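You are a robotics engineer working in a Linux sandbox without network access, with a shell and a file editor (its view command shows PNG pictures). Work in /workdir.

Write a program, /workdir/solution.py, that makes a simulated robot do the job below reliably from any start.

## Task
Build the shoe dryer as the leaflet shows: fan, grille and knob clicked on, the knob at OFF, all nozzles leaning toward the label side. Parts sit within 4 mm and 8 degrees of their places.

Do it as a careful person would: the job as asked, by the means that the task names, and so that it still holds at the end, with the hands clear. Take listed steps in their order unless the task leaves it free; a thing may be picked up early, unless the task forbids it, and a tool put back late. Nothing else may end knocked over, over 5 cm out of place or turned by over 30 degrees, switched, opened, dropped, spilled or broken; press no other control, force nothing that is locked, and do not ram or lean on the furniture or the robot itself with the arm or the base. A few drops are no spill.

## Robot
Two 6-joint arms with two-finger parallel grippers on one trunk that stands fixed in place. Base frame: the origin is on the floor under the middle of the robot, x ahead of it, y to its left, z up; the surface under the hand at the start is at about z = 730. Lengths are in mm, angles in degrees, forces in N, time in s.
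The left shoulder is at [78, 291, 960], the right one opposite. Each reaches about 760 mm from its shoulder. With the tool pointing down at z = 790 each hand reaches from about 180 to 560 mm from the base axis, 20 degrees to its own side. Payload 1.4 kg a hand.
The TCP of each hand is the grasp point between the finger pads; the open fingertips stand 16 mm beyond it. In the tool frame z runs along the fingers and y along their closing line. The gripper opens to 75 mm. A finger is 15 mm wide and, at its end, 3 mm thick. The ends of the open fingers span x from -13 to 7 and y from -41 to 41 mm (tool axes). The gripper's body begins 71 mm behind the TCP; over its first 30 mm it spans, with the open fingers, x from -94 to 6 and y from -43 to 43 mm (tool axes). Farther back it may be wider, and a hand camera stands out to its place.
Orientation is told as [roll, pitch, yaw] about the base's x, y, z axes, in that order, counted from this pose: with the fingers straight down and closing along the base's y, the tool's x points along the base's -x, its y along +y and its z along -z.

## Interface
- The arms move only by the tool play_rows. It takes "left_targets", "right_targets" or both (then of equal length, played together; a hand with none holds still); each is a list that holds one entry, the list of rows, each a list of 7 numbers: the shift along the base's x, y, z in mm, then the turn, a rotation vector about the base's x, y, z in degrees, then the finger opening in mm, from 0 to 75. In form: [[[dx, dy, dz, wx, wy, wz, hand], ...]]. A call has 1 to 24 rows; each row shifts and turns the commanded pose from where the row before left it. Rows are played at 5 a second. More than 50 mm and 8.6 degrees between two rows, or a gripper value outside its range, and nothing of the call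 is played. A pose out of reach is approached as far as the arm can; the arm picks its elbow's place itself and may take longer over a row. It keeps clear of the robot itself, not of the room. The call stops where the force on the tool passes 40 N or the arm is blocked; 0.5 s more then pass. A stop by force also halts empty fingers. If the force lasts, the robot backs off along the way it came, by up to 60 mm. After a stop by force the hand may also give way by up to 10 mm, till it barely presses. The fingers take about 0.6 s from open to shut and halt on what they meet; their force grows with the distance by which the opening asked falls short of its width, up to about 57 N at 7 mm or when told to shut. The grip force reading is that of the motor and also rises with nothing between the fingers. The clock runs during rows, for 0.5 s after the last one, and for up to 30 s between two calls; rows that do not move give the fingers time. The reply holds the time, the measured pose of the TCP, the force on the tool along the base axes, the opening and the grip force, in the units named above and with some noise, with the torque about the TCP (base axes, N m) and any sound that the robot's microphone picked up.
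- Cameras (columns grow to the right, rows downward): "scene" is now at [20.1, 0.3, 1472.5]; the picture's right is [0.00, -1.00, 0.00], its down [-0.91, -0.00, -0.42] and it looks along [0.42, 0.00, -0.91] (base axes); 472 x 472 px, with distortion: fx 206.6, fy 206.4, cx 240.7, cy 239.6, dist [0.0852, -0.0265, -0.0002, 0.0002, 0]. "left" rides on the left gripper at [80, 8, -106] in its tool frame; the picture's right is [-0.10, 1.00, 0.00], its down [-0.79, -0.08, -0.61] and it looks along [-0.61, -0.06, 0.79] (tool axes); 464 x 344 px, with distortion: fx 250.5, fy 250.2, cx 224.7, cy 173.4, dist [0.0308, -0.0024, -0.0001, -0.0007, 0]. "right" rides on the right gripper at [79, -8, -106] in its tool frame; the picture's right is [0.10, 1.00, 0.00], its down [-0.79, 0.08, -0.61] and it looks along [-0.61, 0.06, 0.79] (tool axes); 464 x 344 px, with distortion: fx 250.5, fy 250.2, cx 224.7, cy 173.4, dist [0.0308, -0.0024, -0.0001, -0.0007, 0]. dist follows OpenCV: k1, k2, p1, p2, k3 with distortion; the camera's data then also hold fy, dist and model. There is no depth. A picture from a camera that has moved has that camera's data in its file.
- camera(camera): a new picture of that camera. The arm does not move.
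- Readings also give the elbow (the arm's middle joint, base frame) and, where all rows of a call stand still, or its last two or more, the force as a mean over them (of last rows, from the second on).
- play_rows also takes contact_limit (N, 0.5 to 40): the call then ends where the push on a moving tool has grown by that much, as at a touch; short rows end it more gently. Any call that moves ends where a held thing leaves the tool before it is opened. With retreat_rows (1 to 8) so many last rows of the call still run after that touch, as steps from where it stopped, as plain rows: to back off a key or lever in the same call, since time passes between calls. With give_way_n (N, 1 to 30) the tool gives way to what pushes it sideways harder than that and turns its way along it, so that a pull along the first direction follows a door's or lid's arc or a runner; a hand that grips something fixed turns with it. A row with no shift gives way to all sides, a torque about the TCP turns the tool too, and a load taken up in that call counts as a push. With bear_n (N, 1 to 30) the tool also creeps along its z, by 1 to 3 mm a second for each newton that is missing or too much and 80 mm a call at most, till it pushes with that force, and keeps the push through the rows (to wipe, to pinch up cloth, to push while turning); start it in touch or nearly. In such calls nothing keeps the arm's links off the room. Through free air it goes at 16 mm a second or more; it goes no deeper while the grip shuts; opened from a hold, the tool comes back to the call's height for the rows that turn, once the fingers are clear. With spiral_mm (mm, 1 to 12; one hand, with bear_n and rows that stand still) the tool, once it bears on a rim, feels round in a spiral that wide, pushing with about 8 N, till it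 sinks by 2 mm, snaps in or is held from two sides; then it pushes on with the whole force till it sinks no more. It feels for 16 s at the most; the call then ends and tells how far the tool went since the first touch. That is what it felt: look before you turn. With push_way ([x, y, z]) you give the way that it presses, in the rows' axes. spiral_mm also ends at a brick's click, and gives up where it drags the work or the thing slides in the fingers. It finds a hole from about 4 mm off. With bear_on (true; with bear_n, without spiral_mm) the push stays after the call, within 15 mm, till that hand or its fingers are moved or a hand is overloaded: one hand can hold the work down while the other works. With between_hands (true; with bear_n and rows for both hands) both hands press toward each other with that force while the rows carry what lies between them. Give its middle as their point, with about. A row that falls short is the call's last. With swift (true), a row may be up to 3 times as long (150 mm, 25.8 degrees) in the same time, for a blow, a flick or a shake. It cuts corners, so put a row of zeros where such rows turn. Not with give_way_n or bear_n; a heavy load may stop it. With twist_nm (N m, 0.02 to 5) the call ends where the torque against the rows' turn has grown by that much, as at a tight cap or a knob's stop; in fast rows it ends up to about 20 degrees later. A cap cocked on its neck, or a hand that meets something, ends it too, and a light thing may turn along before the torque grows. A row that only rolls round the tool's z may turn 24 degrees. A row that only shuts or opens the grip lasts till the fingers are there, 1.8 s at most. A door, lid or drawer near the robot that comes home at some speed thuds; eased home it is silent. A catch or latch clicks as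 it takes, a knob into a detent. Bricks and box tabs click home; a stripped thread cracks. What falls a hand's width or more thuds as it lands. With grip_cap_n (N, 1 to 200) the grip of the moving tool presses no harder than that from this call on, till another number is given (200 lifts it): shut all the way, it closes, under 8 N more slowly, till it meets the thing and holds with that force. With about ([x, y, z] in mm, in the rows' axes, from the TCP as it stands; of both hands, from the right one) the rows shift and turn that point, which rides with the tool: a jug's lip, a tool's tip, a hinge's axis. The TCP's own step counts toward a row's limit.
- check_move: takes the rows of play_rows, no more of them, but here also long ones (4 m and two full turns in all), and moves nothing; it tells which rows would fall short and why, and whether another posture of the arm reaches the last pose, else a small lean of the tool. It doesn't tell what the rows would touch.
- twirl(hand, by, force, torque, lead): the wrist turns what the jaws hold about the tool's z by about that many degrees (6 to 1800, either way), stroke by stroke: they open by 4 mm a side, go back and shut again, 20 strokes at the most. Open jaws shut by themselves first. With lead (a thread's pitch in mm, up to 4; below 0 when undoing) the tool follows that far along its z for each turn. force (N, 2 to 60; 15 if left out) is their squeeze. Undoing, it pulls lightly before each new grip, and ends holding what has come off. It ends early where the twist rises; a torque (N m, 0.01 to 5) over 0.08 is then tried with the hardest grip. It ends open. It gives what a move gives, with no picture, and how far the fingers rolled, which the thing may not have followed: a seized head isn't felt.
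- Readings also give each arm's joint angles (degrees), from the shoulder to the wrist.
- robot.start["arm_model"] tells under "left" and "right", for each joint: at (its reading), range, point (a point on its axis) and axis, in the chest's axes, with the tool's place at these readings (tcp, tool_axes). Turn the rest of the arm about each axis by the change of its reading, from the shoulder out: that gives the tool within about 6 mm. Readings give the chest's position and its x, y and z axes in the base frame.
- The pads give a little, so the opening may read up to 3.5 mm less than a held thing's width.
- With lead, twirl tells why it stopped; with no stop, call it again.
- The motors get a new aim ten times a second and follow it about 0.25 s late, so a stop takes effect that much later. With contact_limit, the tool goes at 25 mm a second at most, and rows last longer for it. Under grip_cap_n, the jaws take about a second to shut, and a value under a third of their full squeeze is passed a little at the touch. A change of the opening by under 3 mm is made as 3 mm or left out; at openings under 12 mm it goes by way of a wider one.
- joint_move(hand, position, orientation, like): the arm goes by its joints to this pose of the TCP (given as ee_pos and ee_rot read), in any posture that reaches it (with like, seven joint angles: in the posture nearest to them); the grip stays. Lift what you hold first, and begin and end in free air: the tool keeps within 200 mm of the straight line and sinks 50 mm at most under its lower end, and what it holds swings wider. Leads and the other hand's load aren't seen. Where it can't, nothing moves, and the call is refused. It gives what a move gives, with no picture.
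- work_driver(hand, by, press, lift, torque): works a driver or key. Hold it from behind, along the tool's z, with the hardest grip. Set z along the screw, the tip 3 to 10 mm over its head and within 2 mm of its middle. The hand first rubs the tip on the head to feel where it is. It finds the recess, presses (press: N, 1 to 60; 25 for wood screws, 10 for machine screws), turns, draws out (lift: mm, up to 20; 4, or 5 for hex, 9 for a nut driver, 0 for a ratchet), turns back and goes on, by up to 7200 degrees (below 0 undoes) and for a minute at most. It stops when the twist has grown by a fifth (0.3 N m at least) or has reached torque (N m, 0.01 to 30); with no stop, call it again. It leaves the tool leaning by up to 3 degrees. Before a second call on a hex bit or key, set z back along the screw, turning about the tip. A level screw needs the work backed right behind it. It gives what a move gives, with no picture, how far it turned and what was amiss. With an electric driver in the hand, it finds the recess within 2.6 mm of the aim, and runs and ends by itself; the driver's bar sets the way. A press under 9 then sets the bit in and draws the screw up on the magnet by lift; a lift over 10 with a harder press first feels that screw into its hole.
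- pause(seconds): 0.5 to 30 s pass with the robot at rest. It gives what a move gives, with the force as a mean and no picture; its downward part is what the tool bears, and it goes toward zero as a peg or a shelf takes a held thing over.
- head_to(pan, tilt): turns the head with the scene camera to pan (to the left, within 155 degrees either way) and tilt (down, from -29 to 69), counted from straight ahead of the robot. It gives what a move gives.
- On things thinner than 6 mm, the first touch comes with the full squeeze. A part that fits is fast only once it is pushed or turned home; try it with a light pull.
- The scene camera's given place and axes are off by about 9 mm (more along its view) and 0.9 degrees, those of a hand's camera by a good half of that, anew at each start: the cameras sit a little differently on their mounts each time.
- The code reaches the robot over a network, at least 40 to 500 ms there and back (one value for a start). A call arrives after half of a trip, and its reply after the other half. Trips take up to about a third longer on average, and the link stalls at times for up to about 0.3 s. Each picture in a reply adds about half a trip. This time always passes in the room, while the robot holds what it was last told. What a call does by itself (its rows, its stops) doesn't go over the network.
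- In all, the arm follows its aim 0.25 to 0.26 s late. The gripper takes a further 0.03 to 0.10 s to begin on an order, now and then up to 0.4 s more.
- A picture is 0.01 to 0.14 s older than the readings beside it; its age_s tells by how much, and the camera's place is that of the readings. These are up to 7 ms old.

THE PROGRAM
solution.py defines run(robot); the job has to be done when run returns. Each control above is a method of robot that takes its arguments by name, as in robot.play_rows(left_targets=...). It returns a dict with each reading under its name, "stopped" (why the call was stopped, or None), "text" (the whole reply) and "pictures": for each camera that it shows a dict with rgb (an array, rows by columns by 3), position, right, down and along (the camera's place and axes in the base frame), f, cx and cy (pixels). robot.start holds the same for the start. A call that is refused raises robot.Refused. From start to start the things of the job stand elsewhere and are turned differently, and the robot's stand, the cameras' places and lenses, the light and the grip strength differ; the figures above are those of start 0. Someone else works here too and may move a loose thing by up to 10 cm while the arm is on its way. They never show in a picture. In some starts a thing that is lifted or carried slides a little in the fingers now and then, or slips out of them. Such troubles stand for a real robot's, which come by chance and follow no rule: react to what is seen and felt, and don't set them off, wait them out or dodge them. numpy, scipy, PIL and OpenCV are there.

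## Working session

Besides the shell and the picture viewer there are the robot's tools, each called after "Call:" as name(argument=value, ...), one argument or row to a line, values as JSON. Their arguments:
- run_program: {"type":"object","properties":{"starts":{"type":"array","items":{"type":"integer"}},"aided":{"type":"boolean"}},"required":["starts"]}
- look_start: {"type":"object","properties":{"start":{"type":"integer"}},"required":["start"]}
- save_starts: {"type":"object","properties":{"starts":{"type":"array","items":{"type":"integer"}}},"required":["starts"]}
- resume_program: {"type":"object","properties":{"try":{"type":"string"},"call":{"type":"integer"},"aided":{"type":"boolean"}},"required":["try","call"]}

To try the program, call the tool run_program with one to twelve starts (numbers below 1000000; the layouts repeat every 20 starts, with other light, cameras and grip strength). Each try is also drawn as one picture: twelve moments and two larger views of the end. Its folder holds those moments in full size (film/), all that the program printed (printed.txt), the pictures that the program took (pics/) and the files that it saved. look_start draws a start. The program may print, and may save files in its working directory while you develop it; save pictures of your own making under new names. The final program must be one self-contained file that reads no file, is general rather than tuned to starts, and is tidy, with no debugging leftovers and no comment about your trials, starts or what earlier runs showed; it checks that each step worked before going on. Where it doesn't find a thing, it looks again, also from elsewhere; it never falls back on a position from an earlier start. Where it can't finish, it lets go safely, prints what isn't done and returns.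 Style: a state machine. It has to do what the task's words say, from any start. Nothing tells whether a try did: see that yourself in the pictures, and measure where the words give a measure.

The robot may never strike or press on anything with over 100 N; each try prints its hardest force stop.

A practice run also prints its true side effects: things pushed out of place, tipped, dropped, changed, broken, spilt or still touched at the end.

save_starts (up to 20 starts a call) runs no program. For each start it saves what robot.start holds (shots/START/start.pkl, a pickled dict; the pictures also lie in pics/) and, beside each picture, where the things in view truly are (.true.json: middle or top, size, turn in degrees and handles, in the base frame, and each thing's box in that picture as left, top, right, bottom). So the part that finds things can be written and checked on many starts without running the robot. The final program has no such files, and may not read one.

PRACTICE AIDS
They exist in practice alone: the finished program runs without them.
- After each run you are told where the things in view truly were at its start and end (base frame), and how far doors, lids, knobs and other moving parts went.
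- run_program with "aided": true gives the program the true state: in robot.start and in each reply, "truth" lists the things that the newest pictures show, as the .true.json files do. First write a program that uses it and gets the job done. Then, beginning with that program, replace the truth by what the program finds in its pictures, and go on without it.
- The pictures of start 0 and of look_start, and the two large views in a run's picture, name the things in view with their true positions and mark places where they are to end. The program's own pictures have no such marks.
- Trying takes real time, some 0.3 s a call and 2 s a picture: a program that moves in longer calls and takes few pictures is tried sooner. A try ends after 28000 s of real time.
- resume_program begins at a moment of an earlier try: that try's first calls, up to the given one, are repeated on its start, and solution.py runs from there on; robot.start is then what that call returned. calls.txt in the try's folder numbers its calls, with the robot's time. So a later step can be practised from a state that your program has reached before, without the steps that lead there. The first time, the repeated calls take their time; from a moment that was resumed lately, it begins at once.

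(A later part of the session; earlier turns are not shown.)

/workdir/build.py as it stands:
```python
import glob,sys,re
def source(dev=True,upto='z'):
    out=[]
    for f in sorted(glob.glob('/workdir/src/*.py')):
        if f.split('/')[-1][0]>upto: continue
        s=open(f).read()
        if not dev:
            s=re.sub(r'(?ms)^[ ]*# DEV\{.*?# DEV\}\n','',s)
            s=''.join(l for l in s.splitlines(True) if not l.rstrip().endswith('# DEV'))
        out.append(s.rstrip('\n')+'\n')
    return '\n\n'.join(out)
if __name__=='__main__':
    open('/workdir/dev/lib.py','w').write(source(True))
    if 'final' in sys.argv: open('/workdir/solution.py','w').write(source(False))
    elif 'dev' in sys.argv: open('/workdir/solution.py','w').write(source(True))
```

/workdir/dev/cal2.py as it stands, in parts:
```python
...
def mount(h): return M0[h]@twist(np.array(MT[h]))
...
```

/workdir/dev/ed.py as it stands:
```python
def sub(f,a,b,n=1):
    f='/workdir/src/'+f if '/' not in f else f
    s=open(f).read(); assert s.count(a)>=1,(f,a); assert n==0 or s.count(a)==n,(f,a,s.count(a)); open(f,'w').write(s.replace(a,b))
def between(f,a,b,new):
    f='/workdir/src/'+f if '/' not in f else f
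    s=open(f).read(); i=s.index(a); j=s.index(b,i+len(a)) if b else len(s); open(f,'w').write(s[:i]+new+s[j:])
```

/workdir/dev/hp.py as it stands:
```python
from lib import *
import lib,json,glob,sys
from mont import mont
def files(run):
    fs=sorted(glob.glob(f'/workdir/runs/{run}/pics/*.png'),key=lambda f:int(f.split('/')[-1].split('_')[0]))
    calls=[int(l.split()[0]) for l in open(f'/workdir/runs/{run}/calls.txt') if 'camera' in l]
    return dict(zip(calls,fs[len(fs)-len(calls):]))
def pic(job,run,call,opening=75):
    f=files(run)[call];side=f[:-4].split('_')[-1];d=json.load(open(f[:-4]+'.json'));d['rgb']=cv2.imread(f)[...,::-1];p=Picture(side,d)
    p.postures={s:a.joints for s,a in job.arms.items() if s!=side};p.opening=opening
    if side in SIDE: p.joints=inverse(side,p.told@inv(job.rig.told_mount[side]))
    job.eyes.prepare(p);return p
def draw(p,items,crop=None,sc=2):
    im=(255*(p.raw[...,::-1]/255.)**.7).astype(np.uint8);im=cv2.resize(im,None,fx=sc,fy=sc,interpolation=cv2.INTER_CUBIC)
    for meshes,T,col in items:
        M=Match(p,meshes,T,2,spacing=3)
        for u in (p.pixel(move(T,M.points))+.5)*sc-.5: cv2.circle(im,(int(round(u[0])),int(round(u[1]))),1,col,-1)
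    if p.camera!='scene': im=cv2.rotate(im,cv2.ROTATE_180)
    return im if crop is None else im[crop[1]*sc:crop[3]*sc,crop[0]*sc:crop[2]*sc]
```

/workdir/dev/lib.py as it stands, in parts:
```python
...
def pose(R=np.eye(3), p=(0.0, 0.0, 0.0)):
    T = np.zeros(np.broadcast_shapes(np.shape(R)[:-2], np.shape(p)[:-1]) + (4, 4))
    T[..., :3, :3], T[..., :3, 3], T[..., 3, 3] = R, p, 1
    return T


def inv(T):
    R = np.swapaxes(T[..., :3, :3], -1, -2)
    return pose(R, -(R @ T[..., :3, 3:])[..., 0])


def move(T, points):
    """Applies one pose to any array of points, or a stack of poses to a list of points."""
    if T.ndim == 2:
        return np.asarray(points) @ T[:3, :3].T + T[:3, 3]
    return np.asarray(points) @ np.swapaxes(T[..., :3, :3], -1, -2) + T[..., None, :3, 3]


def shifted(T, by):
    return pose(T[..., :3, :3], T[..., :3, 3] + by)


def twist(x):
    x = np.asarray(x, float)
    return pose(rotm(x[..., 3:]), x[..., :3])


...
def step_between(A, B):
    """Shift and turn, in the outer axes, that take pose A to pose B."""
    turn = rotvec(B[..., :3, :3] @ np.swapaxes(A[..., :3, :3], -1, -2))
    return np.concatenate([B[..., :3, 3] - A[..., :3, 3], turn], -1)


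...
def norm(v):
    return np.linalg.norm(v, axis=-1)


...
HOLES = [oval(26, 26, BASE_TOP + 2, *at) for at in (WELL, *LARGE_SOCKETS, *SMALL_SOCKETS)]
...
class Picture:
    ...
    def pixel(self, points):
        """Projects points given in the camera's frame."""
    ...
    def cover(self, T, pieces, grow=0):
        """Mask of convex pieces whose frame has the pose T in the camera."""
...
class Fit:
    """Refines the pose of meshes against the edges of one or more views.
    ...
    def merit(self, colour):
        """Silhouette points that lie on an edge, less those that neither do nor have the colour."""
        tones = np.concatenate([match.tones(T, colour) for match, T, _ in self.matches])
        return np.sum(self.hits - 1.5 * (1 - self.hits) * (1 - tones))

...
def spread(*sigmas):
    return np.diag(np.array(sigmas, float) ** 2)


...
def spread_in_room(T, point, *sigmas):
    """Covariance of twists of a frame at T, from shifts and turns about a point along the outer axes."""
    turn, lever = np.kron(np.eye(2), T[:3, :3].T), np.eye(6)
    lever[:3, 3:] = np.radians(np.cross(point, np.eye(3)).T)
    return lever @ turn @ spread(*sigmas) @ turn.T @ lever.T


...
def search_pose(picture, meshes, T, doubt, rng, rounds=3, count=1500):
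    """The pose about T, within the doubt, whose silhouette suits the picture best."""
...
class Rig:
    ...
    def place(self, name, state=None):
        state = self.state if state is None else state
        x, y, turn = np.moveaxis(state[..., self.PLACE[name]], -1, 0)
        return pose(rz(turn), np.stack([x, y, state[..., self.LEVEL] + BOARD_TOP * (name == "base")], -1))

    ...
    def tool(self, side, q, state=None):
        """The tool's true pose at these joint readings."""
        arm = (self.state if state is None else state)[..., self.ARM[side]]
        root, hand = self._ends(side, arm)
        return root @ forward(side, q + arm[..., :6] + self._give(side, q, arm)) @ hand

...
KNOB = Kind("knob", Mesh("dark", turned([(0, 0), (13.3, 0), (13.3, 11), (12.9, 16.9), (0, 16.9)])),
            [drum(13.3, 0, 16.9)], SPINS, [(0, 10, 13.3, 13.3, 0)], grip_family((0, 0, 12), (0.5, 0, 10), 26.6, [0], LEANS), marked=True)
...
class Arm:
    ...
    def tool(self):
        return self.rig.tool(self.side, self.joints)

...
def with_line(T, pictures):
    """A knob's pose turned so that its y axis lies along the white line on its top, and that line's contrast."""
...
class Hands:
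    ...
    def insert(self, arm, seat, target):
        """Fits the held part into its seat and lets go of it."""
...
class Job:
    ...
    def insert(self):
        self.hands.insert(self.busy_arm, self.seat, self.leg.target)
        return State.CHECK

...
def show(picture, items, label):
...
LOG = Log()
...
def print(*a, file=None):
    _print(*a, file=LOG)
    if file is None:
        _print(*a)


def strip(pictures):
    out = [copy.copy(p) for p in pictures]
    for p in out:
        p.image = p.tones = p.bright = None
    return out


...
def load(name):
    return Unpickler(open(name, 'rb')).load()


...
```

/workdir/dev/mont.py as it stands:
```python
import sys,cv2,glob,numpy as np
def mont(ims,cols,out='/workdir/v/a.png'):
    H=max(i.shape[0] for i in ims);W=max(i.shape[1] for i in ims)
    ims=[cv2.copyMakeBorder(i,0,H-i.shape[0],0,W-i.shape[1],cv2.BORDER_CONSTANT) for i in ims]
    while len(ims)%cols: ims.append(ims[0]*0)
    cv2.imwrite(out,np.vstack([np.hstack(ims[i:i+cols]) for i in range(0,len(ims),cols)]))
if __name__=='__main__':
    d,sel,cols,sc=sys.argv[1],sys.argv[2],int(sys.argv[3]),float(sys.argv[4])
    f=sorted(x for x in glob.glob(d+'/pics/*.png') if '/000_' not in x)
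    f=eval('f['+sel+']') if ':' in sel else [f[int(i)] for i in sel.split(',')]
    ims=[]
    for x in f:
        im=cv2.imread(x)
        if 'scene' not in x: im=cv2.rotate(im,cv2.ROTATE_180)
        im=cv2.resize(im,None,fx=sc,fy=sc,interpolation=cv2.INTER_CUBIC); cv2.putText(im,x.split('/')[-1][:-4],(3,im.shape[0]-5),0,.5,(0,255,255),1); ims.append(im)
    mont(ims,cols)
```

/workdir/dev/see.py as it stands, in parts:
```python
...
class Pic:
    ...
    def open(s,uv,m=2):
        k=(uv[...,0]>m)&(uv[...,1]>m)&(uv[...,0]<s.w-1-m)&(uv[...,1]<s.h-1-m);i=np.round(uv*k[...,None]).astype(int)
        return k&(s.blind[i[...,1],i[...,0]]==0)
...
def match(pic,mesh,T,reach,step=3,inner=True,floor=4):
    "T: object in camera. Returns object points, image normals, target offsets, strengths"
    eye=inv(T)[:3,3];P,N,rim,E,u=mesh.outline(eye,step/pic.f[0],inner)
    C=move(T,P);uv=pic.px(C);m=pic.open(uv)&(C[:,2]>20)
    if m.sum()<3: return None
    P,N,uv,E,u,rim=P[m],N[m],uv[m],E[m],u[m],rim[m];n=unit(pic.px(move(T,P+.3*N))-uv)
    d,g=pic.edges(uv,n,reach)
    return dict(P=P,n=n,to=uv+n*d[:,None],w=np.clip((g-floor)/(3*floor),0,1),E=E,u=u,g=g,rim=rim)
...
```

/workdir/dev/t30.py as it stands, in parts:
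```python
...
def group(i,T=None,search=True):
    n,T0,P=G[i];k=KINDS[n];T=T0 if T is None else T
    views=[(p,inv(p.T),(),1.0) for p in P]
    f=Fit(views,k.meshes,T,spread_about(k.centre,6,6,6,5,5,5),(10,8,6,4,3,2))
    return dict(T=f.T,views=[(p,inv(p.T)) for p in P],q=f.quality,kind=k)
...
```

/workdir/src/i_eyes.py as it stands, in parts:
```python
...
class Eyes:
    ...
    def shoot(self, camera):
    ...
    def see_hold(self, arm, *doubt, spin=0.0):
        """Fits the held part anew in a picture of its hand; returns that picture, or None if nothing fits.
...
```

View /workdir/v/a.png

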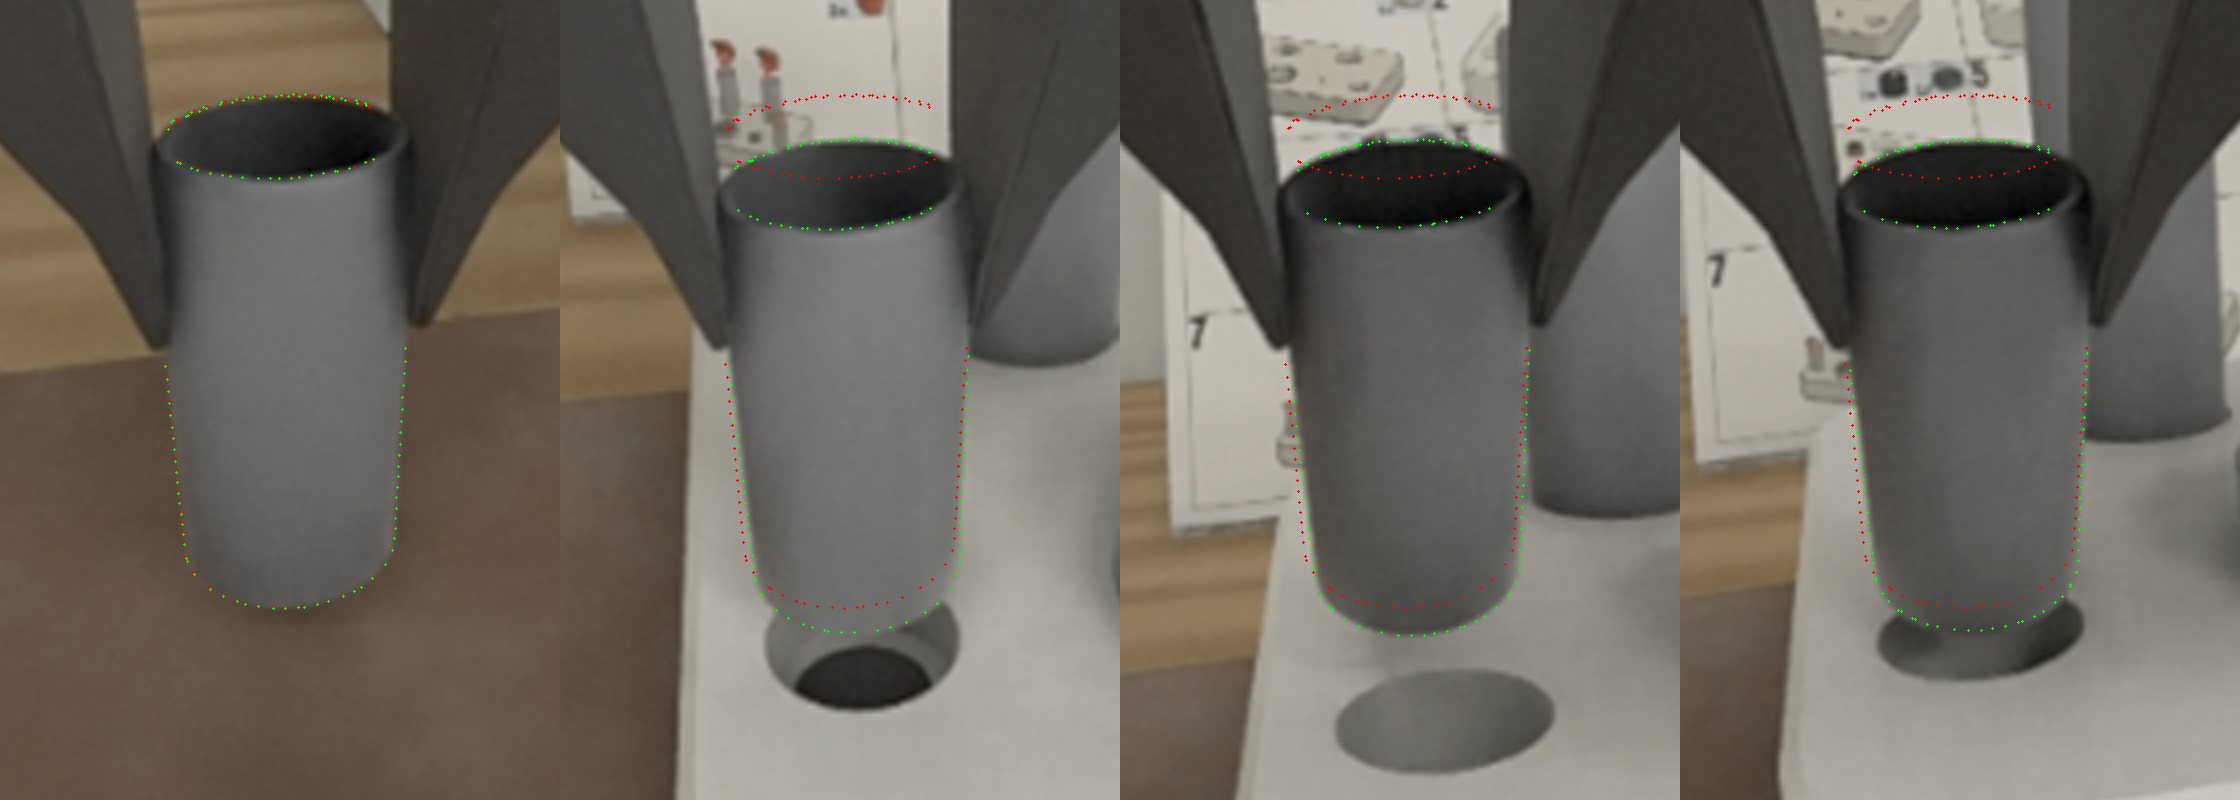

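```bash
cd /workdir && python3 - <<'E'
import glob,re,numpy as np
for f in sorted(glob.glob('runs/03[7-9]*/log.txt')+glob.glob('runs/04[0-1]*/log.txt')):
    st='';kind=''
    for n,l in enumerate(open(f)):
        m=re.match(r'(\d+) ([A-Z_]+) ',l)
        if m: st=m.group(1)+' '+m.group(2)
        m=re.match(r'    refit (.*) (True|False)',l)
        if m: kind=m.group(1)
        m=re.match(r'    hold (\d+) ([\d.]+) \[(.*?)\] \[(.*?)\]',l)
        if m:
            v=np.array(m.group(4).split(),float)
            if (np.linalg.norm(v[:3])>3.5 or np.linalg.norm(v[3:])>6) and 'PICK' not in st and not (f.endswith('041_start21/log.txt') and 600<n<1560): print(f[5:-8],st,kind,l.strip()[5:])
E
```

```text
037_start18 659 INSERT long tube 100 0.81 [0.48, 0.62, 0.81] [ 1.6  0.4  3.7 -0.4 -0.3 -0.2] -0.06
038_start1 171 RECOVER fan 28 0.46 [0.32, 0.48, 0.53] [-3.7  0.1  3.2 -0.2 -3.6 -0.1] -0.17
038_start1 183 RECOVER fan 32 0.81 [0.5, 0.92, 0.74] [ 3.9 -0.8 -2.7  1.3  6.3 -0. ] 0.09
038_start4 938 PUT_DOWN large nozzle 86 0.81 [0.63, 0.84, 0.92] [ 8.8 -0.1  6.   0.   6.7 -0.2] -0.21
039_start6 1031 PUT_DOWN long tube 80 0.92 [0.67, 0.69, 1.03] [ 9.8 -0.3  2.2  0.2  2.9 -0.2] -0.15
039_start6 1972 PUT_DOWN small nozzle 70 0.6 [-0.36, -0.34, 0.09, -0.16, 0.24] [ 1.3  0.8  2.4 -1.6 11.6  1.6] -0.14
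040_start4 245 CHOOSE small nozzle 68 0.57 [0.38, 0.41, 0.33, 0.4, 0.56] [-4.  -0.3  8.7  0.7 -1.4 -0.2] -0.1
040_start4 349 CHOOSE small nozzle 55 0.73 [0.19, 0.21, 0.32] [-2.8  0.1  4.4 -0.6 -4.1 -0.5] -0.28
040_start4 760 CHOOSE small nozzle 74 0.32 [0.09, 0.09, 0.35, 0.17, -0.83] [-2.  -0.4  1.4  1.2 -9.  -0.2] -0.02
041_start21 629 INSERT short tube 65 0.62 [0.14, 0.2, 0.13, 0.25, 0.41] [13.3 -1.4 -1.1  1.4 27.1 -0.4] -0.12
041_start21 629 INSERT short tube 95 0.52 [0.22, 0.25, 0.4, 0.26, 0.37] [-8.4  0.1  8.2 -1.  -5.9 -1.8] -0.07
041_start21 1847 INSERT small nozzle 121 0.34 [0.4, 0.42, 0.53, 0.2, 0.12] [-1.9 -0.4  4.   0.5 -1.7 -0.1] -0.2
041_start21 2058 PUT_DOWN large nozzle 102 0.91 [0.64, 0.77, 0.93] [ 3.2 -0.4  1.4  0.9  2.4 -0.2] -0.17
041_start25 858 PUT_DOWN small nozzle 71 0.56 [-0.48, -0.38, -0.52, -0.38, 0.11] [-18.7   0.1  -4.3   0.8 -34.3  -2.2] 0.02
041_start25 862 PUT_DOWN small nozzle 63 0.69 [0.21, 0.15, 0.08, 0.23, 0.48] [-0.9  1.5 19.6 -1.6 16.1 -1.1] -0.18
041_start27 775 INSERT small nozzle 52 0.57 [0.1, 0.12, -0.0, 0.48, -0.05] [-2.3  0.2  4.7 -0.1  0.8 -1. ] -0.2
```

```bash
cd /workdir && for s in 21:418 25:0 27:0; do f=runs/041_start${s%:*}/log.txt; n=$(grep -n "try (0, 0) False \[ *\(18.4\|9.8\)" $f | head -1 | cut -d: -f1); echo == $f $n; sed -n "$((n-30)),$((n))p" $f | grep -v "creep\|shot" | cut -c1-100; done
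```

```text
== runs/041_start21/log.txt 418
      order 25.4 [0 0 0] [ 1.  -0.  20.4] [-1.7  1.1 -0.2] 
      order 25.4 [0 0 0] [ 0.4 -0.4 20.4] [-0.6  1.1 -1.1] 
      order 25.4 [0 0 0] [ 0.1 -0.6 20.4] [ 0.4 -0.2  0.1] 
      order 25.4 [0 0 0] [-1.8  0.8 17.7] [ 0.9 -1.1  0. ] 
    seen 119 1.0 [ 0.1 -0.2 -0.5  0.1 -0.3  0.1]
    servo [-1.   1.4 18.2]
      order 29.0 [0 0 0] [-1.8  1.2 20. ] [-0.7  0.1 -1. ] 
      order 29.0 [0 0 0] [ 2.6 -1.3 25.7] [-3.7  1.5 -0.5] 
      order 25.0 [0 0 0] [-2.2  0.5 18. ] [ 3.1 -1.6  0.3] 
      order 28.0 [0 0 0] [-0.4 -0.3 20.8] [-1.3  1.1 -0.8] 
    seen 129 1.0 [ 0.4 -0.3 -0.1  0.1 -0.1  0. ]
    servo [-0.7 -0.2 20.5]
      order 24.6 [0 0 0] [-0.3 -0.3 20.5] [-1.3  0.3 -0.7] 
      order 21.6 [0 0 0] [ 0.2 -0.8 18.6] [-0.1  0.5 -0.5] 
      order 18.6 [0 0 0] [ 1.3 -1.2 17.4] [-0.5 -1.2  0. ] 
      order 15.6 [0 0 0] [ 2.9 -1.3 15.8] [ 1.5 -1.4  2.5] 
      order 12.6 [0 0 0] [ 3.  -1.5 15.8] [ 0.7 -0.2  2.9] 
      order 9.6 [0 0 0] [ 3.  -1.4 15.8] [ 2.4 -1.9  4.1] 
      order 15.8 [ 0.  0. -3.] [ 2.4 -2.2 15.7] [-1.7  0.4  4. ] 
      order 15.7 [ 0.  0. -5.] [ 2.5 -2.3 15.6] [-2.7  1.1  4.6] 
      stir 1.0 [10.5 -2.9 15.5] [-2.3  0.8  2.9]
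      order 15.5 [ 0.  0. -5.] [ 9.1 -3.8 15.4] [-2.3  1.   4.6] 
      stir 1.4 [12.4 -3.5 15.8] [-1.9  0.1  2. ]
      order 15.8 [ 0.  0. -5.] [10.6 -4.4 15.5] [ 1.1 -1.1  6.2] 
      order 15.5 [ 0.  0. -7.] [11.5 -5.  15.4] [-5.9  2.7  5.7] 
      order 15.4 [ 0.  0. -7.] [13.9 -5.8 15.6] [2.2 0.  7.5] 
      order 15.6 [ 0.  0. -7.] [15.6 -5.7 15.6] [-1.9  1.1  5.9] 
      order 15.6 [ 0.  0. -7.] [18.4 -7.4 15.7] [-0.2  0.3  5.7] 
   try (0, 0) False [18.4 -7.4 15.7] 7.0
== runs/041_start25/log.txt 572
      order 20.5 [0 0 0] [-1.8  0.9 19.2] [-2.6 -1.7  1.2] 
      order 20.5 [0 0 0] [ 0.6  0.6 18.7] [-2.6 -1.3 -0.5] 
      order 20.5 [0 0 0] [ 0.6  0.4 18.5] [-1.2 -0.5  0.3] 
      order 20.5 [0 0 0] [ 0.6  0.2 18.6] [ 0.9 -0.2  0.4] 
      order 20.5 [0 0 0] [ 0.6  0.2 18.6] [ 0.5  0.6 -0.3] 
    seen 135 0.98 [ 1.  -1.3 -0.2  0.1 -0.1 -0.1]
    servo [-1.   1.6 19.6]
      order 21.4 [0 0 0] [-1.1  0.8 19.2] [ 1.   0.9 -0.8] 
      order 21.4 [0 0 0] [-0.5 -0.6 19.1] [-1.2  0.6  0.3] 
      order 21.4 [0 0 0] [-0.6 -0.4 19. ] [-1.7  0.1 -0.4] 
      order 21.4 [0 0 0] [ 0.1 -0.1 19.4] [-2.3 -0.9 -0.6] 
    seen 136 0.98 [ 0.8 -1.8  0.3 -0.1 -0.1 -0.2]
    servo [ 0.3  0.4 18.9]
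      order 18.0 [0 0 0] [ 0.7  0.7 18.2] [-0.7 -0.1  0. ] 
      order 15.0 [0 0 0] [ 1.6  0.8 17.1] [1.1 1.4 2.2] 
      order 17.1 [ 0.  0. -3.] [ 1.4  0.6 16.6] [1.3 1.6 4.3] 
      order 16.6 [ 0.  0. -5.] [ 0.9  1.  16.2] [0.2 0.3 6.8] 
      stir 1.0 [ 4.5  0.8 16.8] [0.4 1.  4.8]
      order 16.8 [ 0.  0. -5.] [ 3.7  1.4 16.3] [0.3 0.  4.9] 
      stir 1.4 [ 8.8  0.2 16.6] [-4.2 -1.6  1. ]
      order 16.6 [ 0.  0. -5.] [ 8.3  0.9 15.9] [1.  0.2 5.9] 
      order 15.9 [ 0.  0. -7.] [ 6.5  0.3 15.3] [-0.5  0.5  8.5] 
      order 15.3 [ 0.  0. -7.] [ 8.2  1.6 15.9] [-0.1 -0.5  6.8] 
      order 15.9 [ 0.  0. -7.] [ 6.2  0.8 15.6] [ 0.5 -0.1  8.1] 
      order 15.6 [ 0.  0. -7.] [ 9.8  2.1 16.1] [-0.5 -0.2  6.8] 
   try (0, 0) False [ 9.8  2.1 16.1] 7.0
== runs/041_start27/log.txt 610
    hold 92 0.94 [0.94] [ 0.9 -0.1 -0.7  0.4  0.6  0.4] -0.27
604 CARRY 827.9
   carry [(0.0, [('right', [497.0, -179.0, 784.0], 30), ('right', [497.0, -179.0, 784.0], 30)])]
604 INSERT 827.9
    hold 90 0.79 [0.79, 0.78, 0.79] [-0.  -0.1 -0.   0.1 -0.  -0. ] -0.32
    base [(True, 'base', 108, 1.0, 0.39, 2.46)]
    seen 114 0.99 [-0.2  0.   0.3 -0.   0.1 -0. ]
      order 20.5 [0 0 0] [-1.8  0.6 19.1] [-1.7  0.1 -0.1] 
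      order 20.5 [0 0 0] [ 0.1  0.3 18.7] [-2.2 -0.1  0. ] 
    seen 119 0.99 [-0.3 -0.2  0.1  0.1  0.4 -0.1]
    servo [ 0.2  0.5 18.9]
      order 17.7 [0 0 0] [ 0.9  0.8 18.1] [0.2 1.  0.3] 
      order 14.7 [0 0 0] [ 2.5  1.4 16.1] [-0.1 -0.2  0.5] 
      order 11.7 [0 0 0] [ 2.9  1.3 15.9] [ 0.4 -0.3  3.5] 
      order 15.9 [ 0.  0. -3.] [ 2.4  1.2 15.3] [-1.3  0.2  3.7] 
      order 15.3 [ 0.  0. -5.] [ 2.1  1.  14.8] [ 0.9 -0.1  4.8] 
      stir 1.0 [ 4.4  0.7 15.3] [-0.8 -0.1  4.5]
      order 15.3 [ 0.  0. -5.] [ 3.7  1.2 14.8] [1.1 0.9 6.2] 
      stir 1.4 [ 6.2  0.8 15.5] [-3.  -0.6  2.8]
      order 15.5 [ 0.  0. -5.] [ 5.1  1.8 14.8] [-0.7 -0.1  4.2] 
      order 14.8 [ 0.  0. -7.] [ 5.7  2.  14.2] [1.2 0.2 8.4] 
      order 14.2 [ 0.  0. -7.] [ 7.6  2.6 14.3] [ 0.4 -0.6  5.8] 
      order 14.3 [ 0.  0. -7.] [ 9.8  3.3 14.6] [ 1.8 -0.9  6.4] 
      order 14.6 [ 0.  0. -7.] [ 9.8  2.4 14.5] [-0.3 -1.2  5.6] 
   try (0, 0) False [ 9.8  2.4 14.5] 7.0
```

```bash
cd /workdir && cat > /tmp/e1.py <<'E'
import sys; sys.path.insert(0,'/workdir/dev')
from ed import *
f='i_eyes.py'
between(f,'    def see_hold','    def miss_parts','''    def see_hold(self, arm, *doubt, spin=0.0):
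        """Fits the held part anew in a picture of its hand; returns that picture, or None if nothing fits.

        The doubt is along and about the tool's axes, the spin about the part's own. A part may also have
        slid down between the pads, or swung; such a pose must be clearly the better one.
        """
        picture, hold = self.shoot(arm.side), arm.held
        kind, back, masked = hold.part.kind, inv(self.rig.mount[arm.side]), copy.copy(picture)
        own = picture.cover(back @ hold.T, [hull.verts for hull in kind.hulls], grow=4)
        masked.blind = picture.blind | (picture.cover(inv(picture.T) @ self.rig.place("base"), HOLES, grow=2) > own)
        views, pads, down = [(masked, back, (), 0.01)], move(inv(hold.T), (0, 0, 9)), -arm.tool[2, :3] * (1, 0, 1)

        def score(fit):
            return fit.merit(kind.colour) - min(norm(step_between(hold.T @ pose(p=pads), fit.T @ pose(p=pads))) / 3, 4)

        near = spread_in_room(hold.T, pads, *doubt) + spread(0, 0, 0, 0, 0, spin)
        fit, slid = Fit(views, kind.meshes, hold.T, near), shifted(hold.T, np.array([[2.5], [5], [7.5], [10], [14]]) * down)
        log = [round(float(fit.merit(kind.colour)) / max(fit.count, 1), 2)]  # DEV
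        for slide, turn, count, enough in ((2, 0, 0, 0.9), (4, 10, 10, 0.75), (8, 35, 40, 0.55)):
            if fit.merit(kind.colour) < enough * fit.count:
                wide = near + spread_in_room(hold.T, pads, slide, 0, slide, turn / 12, turn, turn / 12) + spread(0, 0, 0, 0, 0, spin)
                starts = slid[self.rng.integers(3, size=count)] @ twist(self.rng.multivariate_normal(np.zeros(6), wide / 2, count, method="eigh"))
                outlined = [hold.T, inv(back) @ search_pose(masked, kind.meshes, back @ hold.T, wide, self.rng)]
                fits = [Fit(views, kind.meshes, start, wide, prior=slid[1] if count else start) for start in ([*starts, *outlined] if count else slid)]
                other = max(fits, key=score)
                log.append(round(float(other.merit(kind.colour)) / max(fit.count, 1), 2))  # DEV
                fit = other if score(other) > score(fit) + 3 + 0.03 * fit.count else fit
        print('    hold', fit.count, round(fit.quality, 2), log, step_between(hold.T @ pose(p=pads), fit.T @ pose(p=pads)).round(1), round(fit.matches[0][2], 2), file=LOG)  # DEV
        if fit.merit(kind.colour) <= 0:
            show(picture, [(kind.meshes, back @ fit.T)], 'not held')  # DEV
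            return None
        hold.T = fit.T
        if kind is KNOB:
            hold.T = inv(picture.T @ back) @ with_line(picture.T @ back @ fit.T, [picture])[0]
        return picture

''')
E
python3 /tmp/e1.py; python3 build.py dev; cd dev; cat > t55.py <<'E'
from hp import *
import time,re
class L:
    def write(s,t):
        if t.strip(): s.t=getattr(s,'t','')+t+' '
lib.LOG=L()
for run in sys.argv[1:]:
    lines=open(f'/workdir/runs/{run}/log.txt').read().split('\n');F=files(run)
    for i,l in enumerate(lines):
        m=re.match(r'(\d+) (INSERT|PUT_DOWN) ',l)
        if not m: continue
        n=int(m.group(1))
        try: job=lib.load(f'/workdir/runs/{run}/state{n}.pkl')
        except Exception as e: print(e);break
        arm=job.busy_arm;c=min(k for k in F if k>n)
        old=next((x for x in lines[i:i+4] if x.startswith('    hold')),None)
        if old is None: continue
        p=pic(job,run,c,arm.width);job.eyes.shoot=lambda s:p
        q=p.joints;type(arm).joints=property(lambda s,q=q:q)
        lib.LOG.t='';t=time.time();job.eyes.see_hold(arm,.7,.3,.7,1,2,1)
        new=lib.LOG.t.strip()
        big=lambda s:norm(np.array(re.findall(r'\[([^\]]*)\]',s)[-1].split(),float))>2
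        if big(old) or big(new) or time.time()-t>3: print(run,n,arm.held.part.kind.name,'\n   old',old.strip(),'\n   new',new,round(time.time()-t,1))
E
python3 t55.py 041_start2{0,1,3,5,7}
```

```text
041_start20 685 small nozzle 
   old hold 66 0.45 [0.17, 0.07, -0.06, 0.05, -0.98] [ 0.2 -0.   0.1  0.   0.2  0.3] -0.03 
   new hold 95 0.42 [0.17, 0.59, 0.39, 0.41] [-0.5  0.   3.4 -0.1 -1.3  0. ] -0.24 0.7
041_start21 559 long tube 
   old hold 71 0.83 [0.82] [ 0.   0.   0.1 -0.  -0.1 -0.1] 0.06 
   new hold 99 0.66 [0.82, 0.91, 0.64] [ 1.3  0.   3.3 -0.4 -1.9  0.2] 0.25 0.2
041_start21 629 short tube 
   old hold 65 0.62 [0.14, 0.2, 0.13, 0.25, 0.41] [13.3 -1.4 -1.1  1.4 27.1 -0.4] -0.12 
   new hold 95 0.81 [0.14, 0.83] [ 2.3 -0.1  6.1  1.  -0.8 -0.1] -0.35 0.1
041_start21 1847 small nozzle 
   old hold 121 0.34 [0.4, 0.42, 0.53, 0.2, 0.12] [-1.9 -0.4  4.   0.5 -1.7 -0.1] -0.2 
   new hold 128 0.3 [0.4, 0.37, 0.52, 0.26] [-2.1 -0.1  5.8  0.7 -1.1  0.2] -0.12 0.7
041_start21 1906 small nozzle 
   old hold 95 0.32 [0.1, 0.13, -0.0, 0.07, -0.83] [-0.2 -0.  -0.   0.1 -0.1 -0. ] 0.03 
   new hold 91 0.5 [0.1, 0.27, 0.33, 0.49] [ 1.2  0.   2.8 -0.3 -5.9  0. ] 0.06 0.7
041_start21 1984 large nozzle 
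   old hold 45 0.71 [0.71, 0.8, 0.8] [-0.  -0.  -0.  -0.  -0.1  0.1] 0.04 
   new hold 55 0.84 [0.73, 1.02] [-2.1 -0.1  6.6  0.2 -2.7  0.2] -0.13 0.1
041_start21 2058 large nozzle 
   old hold 102 0.91 [0.64, 0.77, 0.93] [ 3.2 -0.4  1.4  0.9  2.4 -0.2] -0.17 
   new hold 104 0.93 [0.65, 1.02] [ 2.  -0.   1.6  0.7  2.3 -0.2] 0.05 0.1
041_start23 911 large nozzle 
   old hold 108 0.55 [0.29, 0.33, -0.35, 0.33, 0.09] [-0.2 -0.4  0.4  0.5 -0.4 -0.3] -0.19 
   new hold 116 0.59 [0.31, 0.32, 0.37, 0.41] [-0.3  0.1  2.6  0.6 -2.5 -0.2] 0.02 0.7
041_start25 858 small nozzle 
   old hold 71 0.56 [-0.48, -0.38, -0.52, -0.38, 0.11] [-18.7   0.1  -4.3   0.8 -34.3  -2.2] 0.02 
   new hold 67 0.58 [-0.48, -0.31, -0.31, 0.17] [ -3.7  -0.5  11.2   0.8 -34.9  -2.4] 0.03 0.6
041_start25 862 small nozzle 
   old hold 63 0.69 [0.21, 0.15, 0.08, 0.23, 0.48] [-0.9  1.5 19.6 -1.6 16.1 -1.1] -0.18 
   new hold 78 0.69 [0.18, 0.19, 0.14, 0.53] [-8.  -0.1  9.5 -2.6 12.5 -0.3] -0.14 0.6
041_start25 1069 small nozzle 
   old hold 87 0.4 [0.4, 0.42, -0.18, 0.4, 0.08] [ 0.2 -0.  -0.1  0.2  0.3  0.1] -0.0 
   new hold 62 0.76 [0.41, 0.32, 0.4, 0.54] [-5.   0.1  6.9 -1.1  5.2  0.8] -0.2 0.7
041_start27 775 small nozzle 
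   old hold 52 0.57 [0.1, 0.12, -0.0, 0.48, -0.05] [-2.3  0.2  4.7 -0.1  0.8 -1. ] -0.2 
   new hold 59 0.66 [0.1, 0.18, 0.68] [-2.8  0.1  5.  -0.5  1.1 -0.2] -0.31 0.3
041_start27 1018 large nozzle 
   old hold 86 0.86 [0.56, 0.65, 0.76] [ 1.7  0.9 -1.8 -2.9  0.8  3.6] 0.03 
   new hold 109 0.75 [0.56, 0.57, 0.77] [ 2.  -0.1  1.8  0.2  3.6  0.6] 0.08 0.3
```

```bash
cd /workdir/dev && cat > t56.py <<'E'
from hp import *
ims=[]
for a in sys.argv[1:]:
    run,n=a.split('/');n=int(n);run=run if '_' in run else '041_start'+run;F=files(run)
    job=lib.load(f'/workdir/runs/{run}/state{n}.pkl');arm=job.busy_arm;c=min(k for k in F if k>n)
    p=pic(job,run,c,arm.width);job.eyes.shoot=lambda s:p;type(arm).joints=property(lambda s,q=p.joints:q)
    H=arm.held.T;back=inv(job.rig.mount[arm.side]);k=arm.held.part.kind
    job.eyes.see_hold(arm,.7,.3,.7,1,2,1)
    u=p.pixel(move(back@H,k.centre));cx,cy=int(p.width-u[0]),int(p.height-u[1]);x0,y0=np.clip(cx-75,0,p.width-150),np.clip(cy-85,0,p.height-170)
    im=draw(p,[(k.meshes,back@H,(0,0,255)),(k.meshes,back@arm.held.T,(0,255,0))],(x0,y0,x0+150,y0+170),3).copy();cv2.putText(im,a,(4,20),0,.7,(0,255,255),2);ims.append(im)
mont(ims,4)
E
python3 t56.py 20/685 21/559 21/1847 21/1906 21/1984 23/911 25/1069 27/1018
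```

```text
(no output)
```

View /workdir/v/a.png

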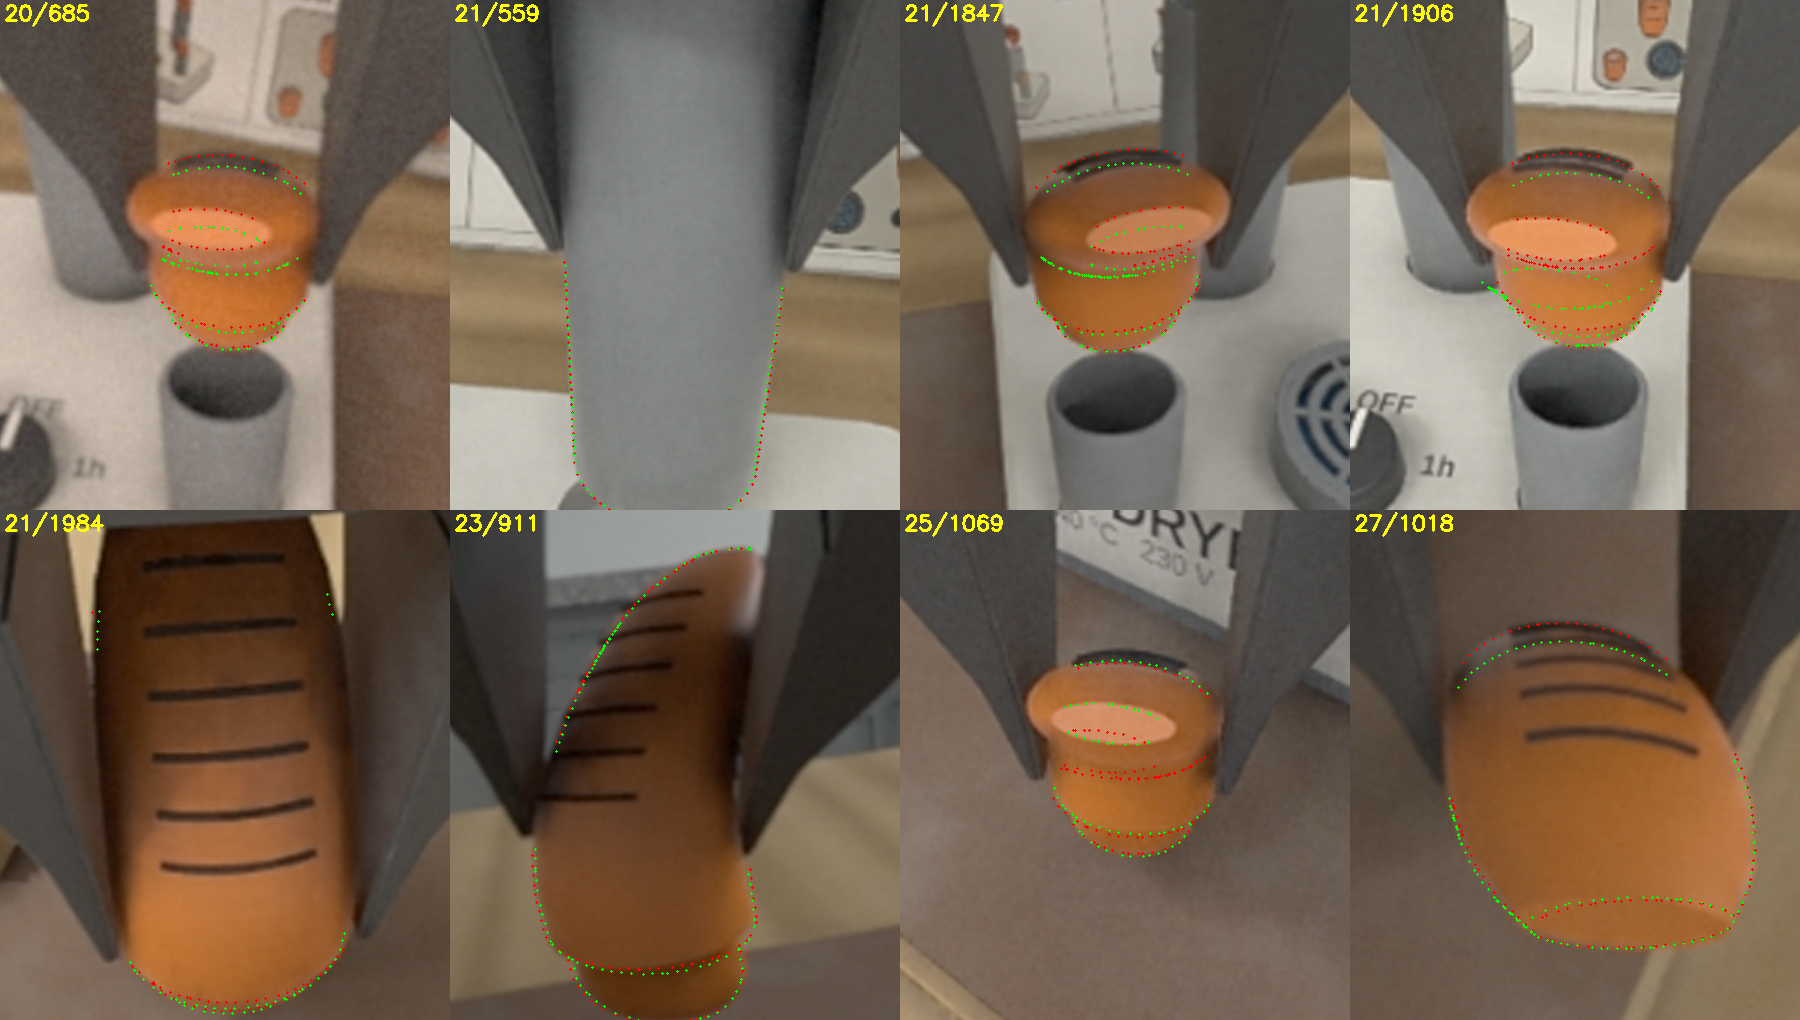

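```bash
cd /workdir && sed -n '/^class Mesh/,/^def /p' src/b_mesh.py; grep -n "merit\|\.hits\|\.tones(" src/*.py | grep -v "^src/d_vision"
```

```text
class Mesh:
    """A triangle surface of one colour, which can tell its visible edges.

    Between the two heights given as vague, it only sketches the real shape.
    """

    def __init__(self, colour, *patches, vague=(0, 0)):
        self.colour, self.vague = colour, vague
        tris = np.concatenate(patches)
        normals = np.cross(tris[:, 1] - tris[:, 0], tris[:, 2] - tris[:, 0])
        self.keep = norm(normals) > 1e-7
        self.tris, self.normals = tris[self.keep], unit(normals[self.keep])
        corners = self.tris.reshape(-1, 3)
        _, self.first, faces = np.unique(np.round(corners, 4) + 0.0, axis=0, return_index=True, return_inverse=True)
        self.verts = corners[self.first]
        faces = faces.reshape(-1, 3)
        edges = np.sort(np.stack([faces, np.roll(faces, -1, 1)], 2).reshape(-1, 2), 1)
        order = np.lexsort(edges.T)
        shared = np.flatnonzero((edges[order][1:] == edges[order][:-1]).all(1))
        self.edges = edges[order][shared]
        self.sides = np.c_[order[shared], order[shared + 1]] // 3
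        self.sharp = dot(*self.normals[self.sides.T]) < 0.5
        self.centre = (self.verts.min(0) + self.verts.max(0)) / 2
        self.radius = norm(self.verts - self.centre).max()

    def hides(self, eye, points, slack=2.0):
        """Which points lie behind the surface as seen from the eye."""
        rays, to_centre = points - eye, self.centre - eye
        length = norm(rays)
        near = np.flatnonzero(norm(np.cross(rays, to_centre)) < self.radius * length)
        hidden = np.zeros(len(points), bool)
        if len(near):
            tris = self.tris[dot(self.normals, eye - self.tris[:, 0]) > 1e-3] - eye
            dual = np.cross(np.roll(tris, -1, 1), np.roll(tris, -2, 1))
            dual = (dual / dot(dual[:, 0], tris[:, 0])[:, None, None]).astype(np.float32)
            a, b, c = (rays[near].astype(np.float32) @ dual[:, k].T for k in range(3))
            limit = (length / (length - slack))[near, None]
            hidden[near] = ((np.minimum(np.minimum(a, b), c) >= 0) & (a + b + c > limit)).any(1)
        return hidden

    def outline(self, eye, step):
        """Points on the visible edges, step radians apart; their normals; which are silhouette."""
        front = (dot(self.normals, eye - self.tris[:, 0]) > 0)[self.sides]
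        rim = front[:, 0] != front[:, 1]
        chosen = np.flatnonzero(rim | (self.sharp & front.all(1)))
        A, B = self.verts[self.edges[chosen].T]
        across = np.cross(unit(A - eye), unit(B - eye))
        ends = np.cumsum(norm(across))
        marks = np.arange(step / 2, ends[-1], step)
        i = np.searchsorted(ends, marks)
        share = ((ends[i] - marks) / norm(across)[i])[:, None]
        points, normals = A[i] * share + B[i] * (1 - share), unit(across[i])
        normals *= np.sign(dot(normals, self.normals[self.sides[chosen[i]]].sum(1)))[:, None]
        seen = ~self.hides(eye, points + 0.25 * normals)
        self.last = self.edges[chosen[i]][seen], share[seen]  # DEV
        return points[seen], normals[seen], rim[chosen[i]][seen]


class Hull:
    """A convex solid for clearance tests."""

    def __init__(self, points):
        hull = ConvexHull(points)
        self.verts = hull.points[hull.vertices]
        ways = unit(box(*[(-1, 0, 1)] * 3)[np.arange(27) != 13])
        for normal in hull.equations[:, :3]:
            if (ways @ normal).max() < 0.985:
                ways = np.vstack([ways, normal])
        self.ways = ways.T.astype(np.float32)
        self.extents = (self.verts @ self.ways).max(0).astype(np.float32)

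    def distance(self, points):
        return (points.astype(np.float32) @ self.ways - self.extents).max(-1)


def beads(start, end, radius, step):
src/i_eyes.py:107:            return fit.merit(kind.colour) - min(norm(step_between(hold.T @ pose(p=pads), fit.T @ pose(p=pads))) / 3, 4)
src/i_eyes.py:111:        log = [round(float(fit.merit(kind.colour)) / max(fit.count, 1), 2)]  # DEV
src/i_eyes.py:113:            if fit.merit(kind.colour) < enough * fit.count:
src/i_eyes.py:119:                log.append(round(float(other.merit(kind.colour)) / max(fit.count, 1), 2))  # DEV
src/i_eyes.py:122:        if fit.merit(kind.colour) <= 0:
src/i_find.py:150:            merits, found = self._scores(kind, local), []
src/i_find.py:152:                choice = merits if wanted is None else np.where(norm(local[:, 2, :3] - wanted) < 0.1, merits, -9)
src/i_find.py:156:                    merits[kind.same(local, T, 99, 50)] = -9
src/j_plan.py:12:    merit, chosen = world.room(spots[:, None] + 9 * UP, np.zeros(1), standing, floor=0) - abs(spots[:, 0] - 340) / 8, []
src/j_plan.py:14:        chosen.append(spots[merit.argmax()])
src/j_plan.py:15:        merit[norm(spots - chosen[-1]) < 75] -= 100
```

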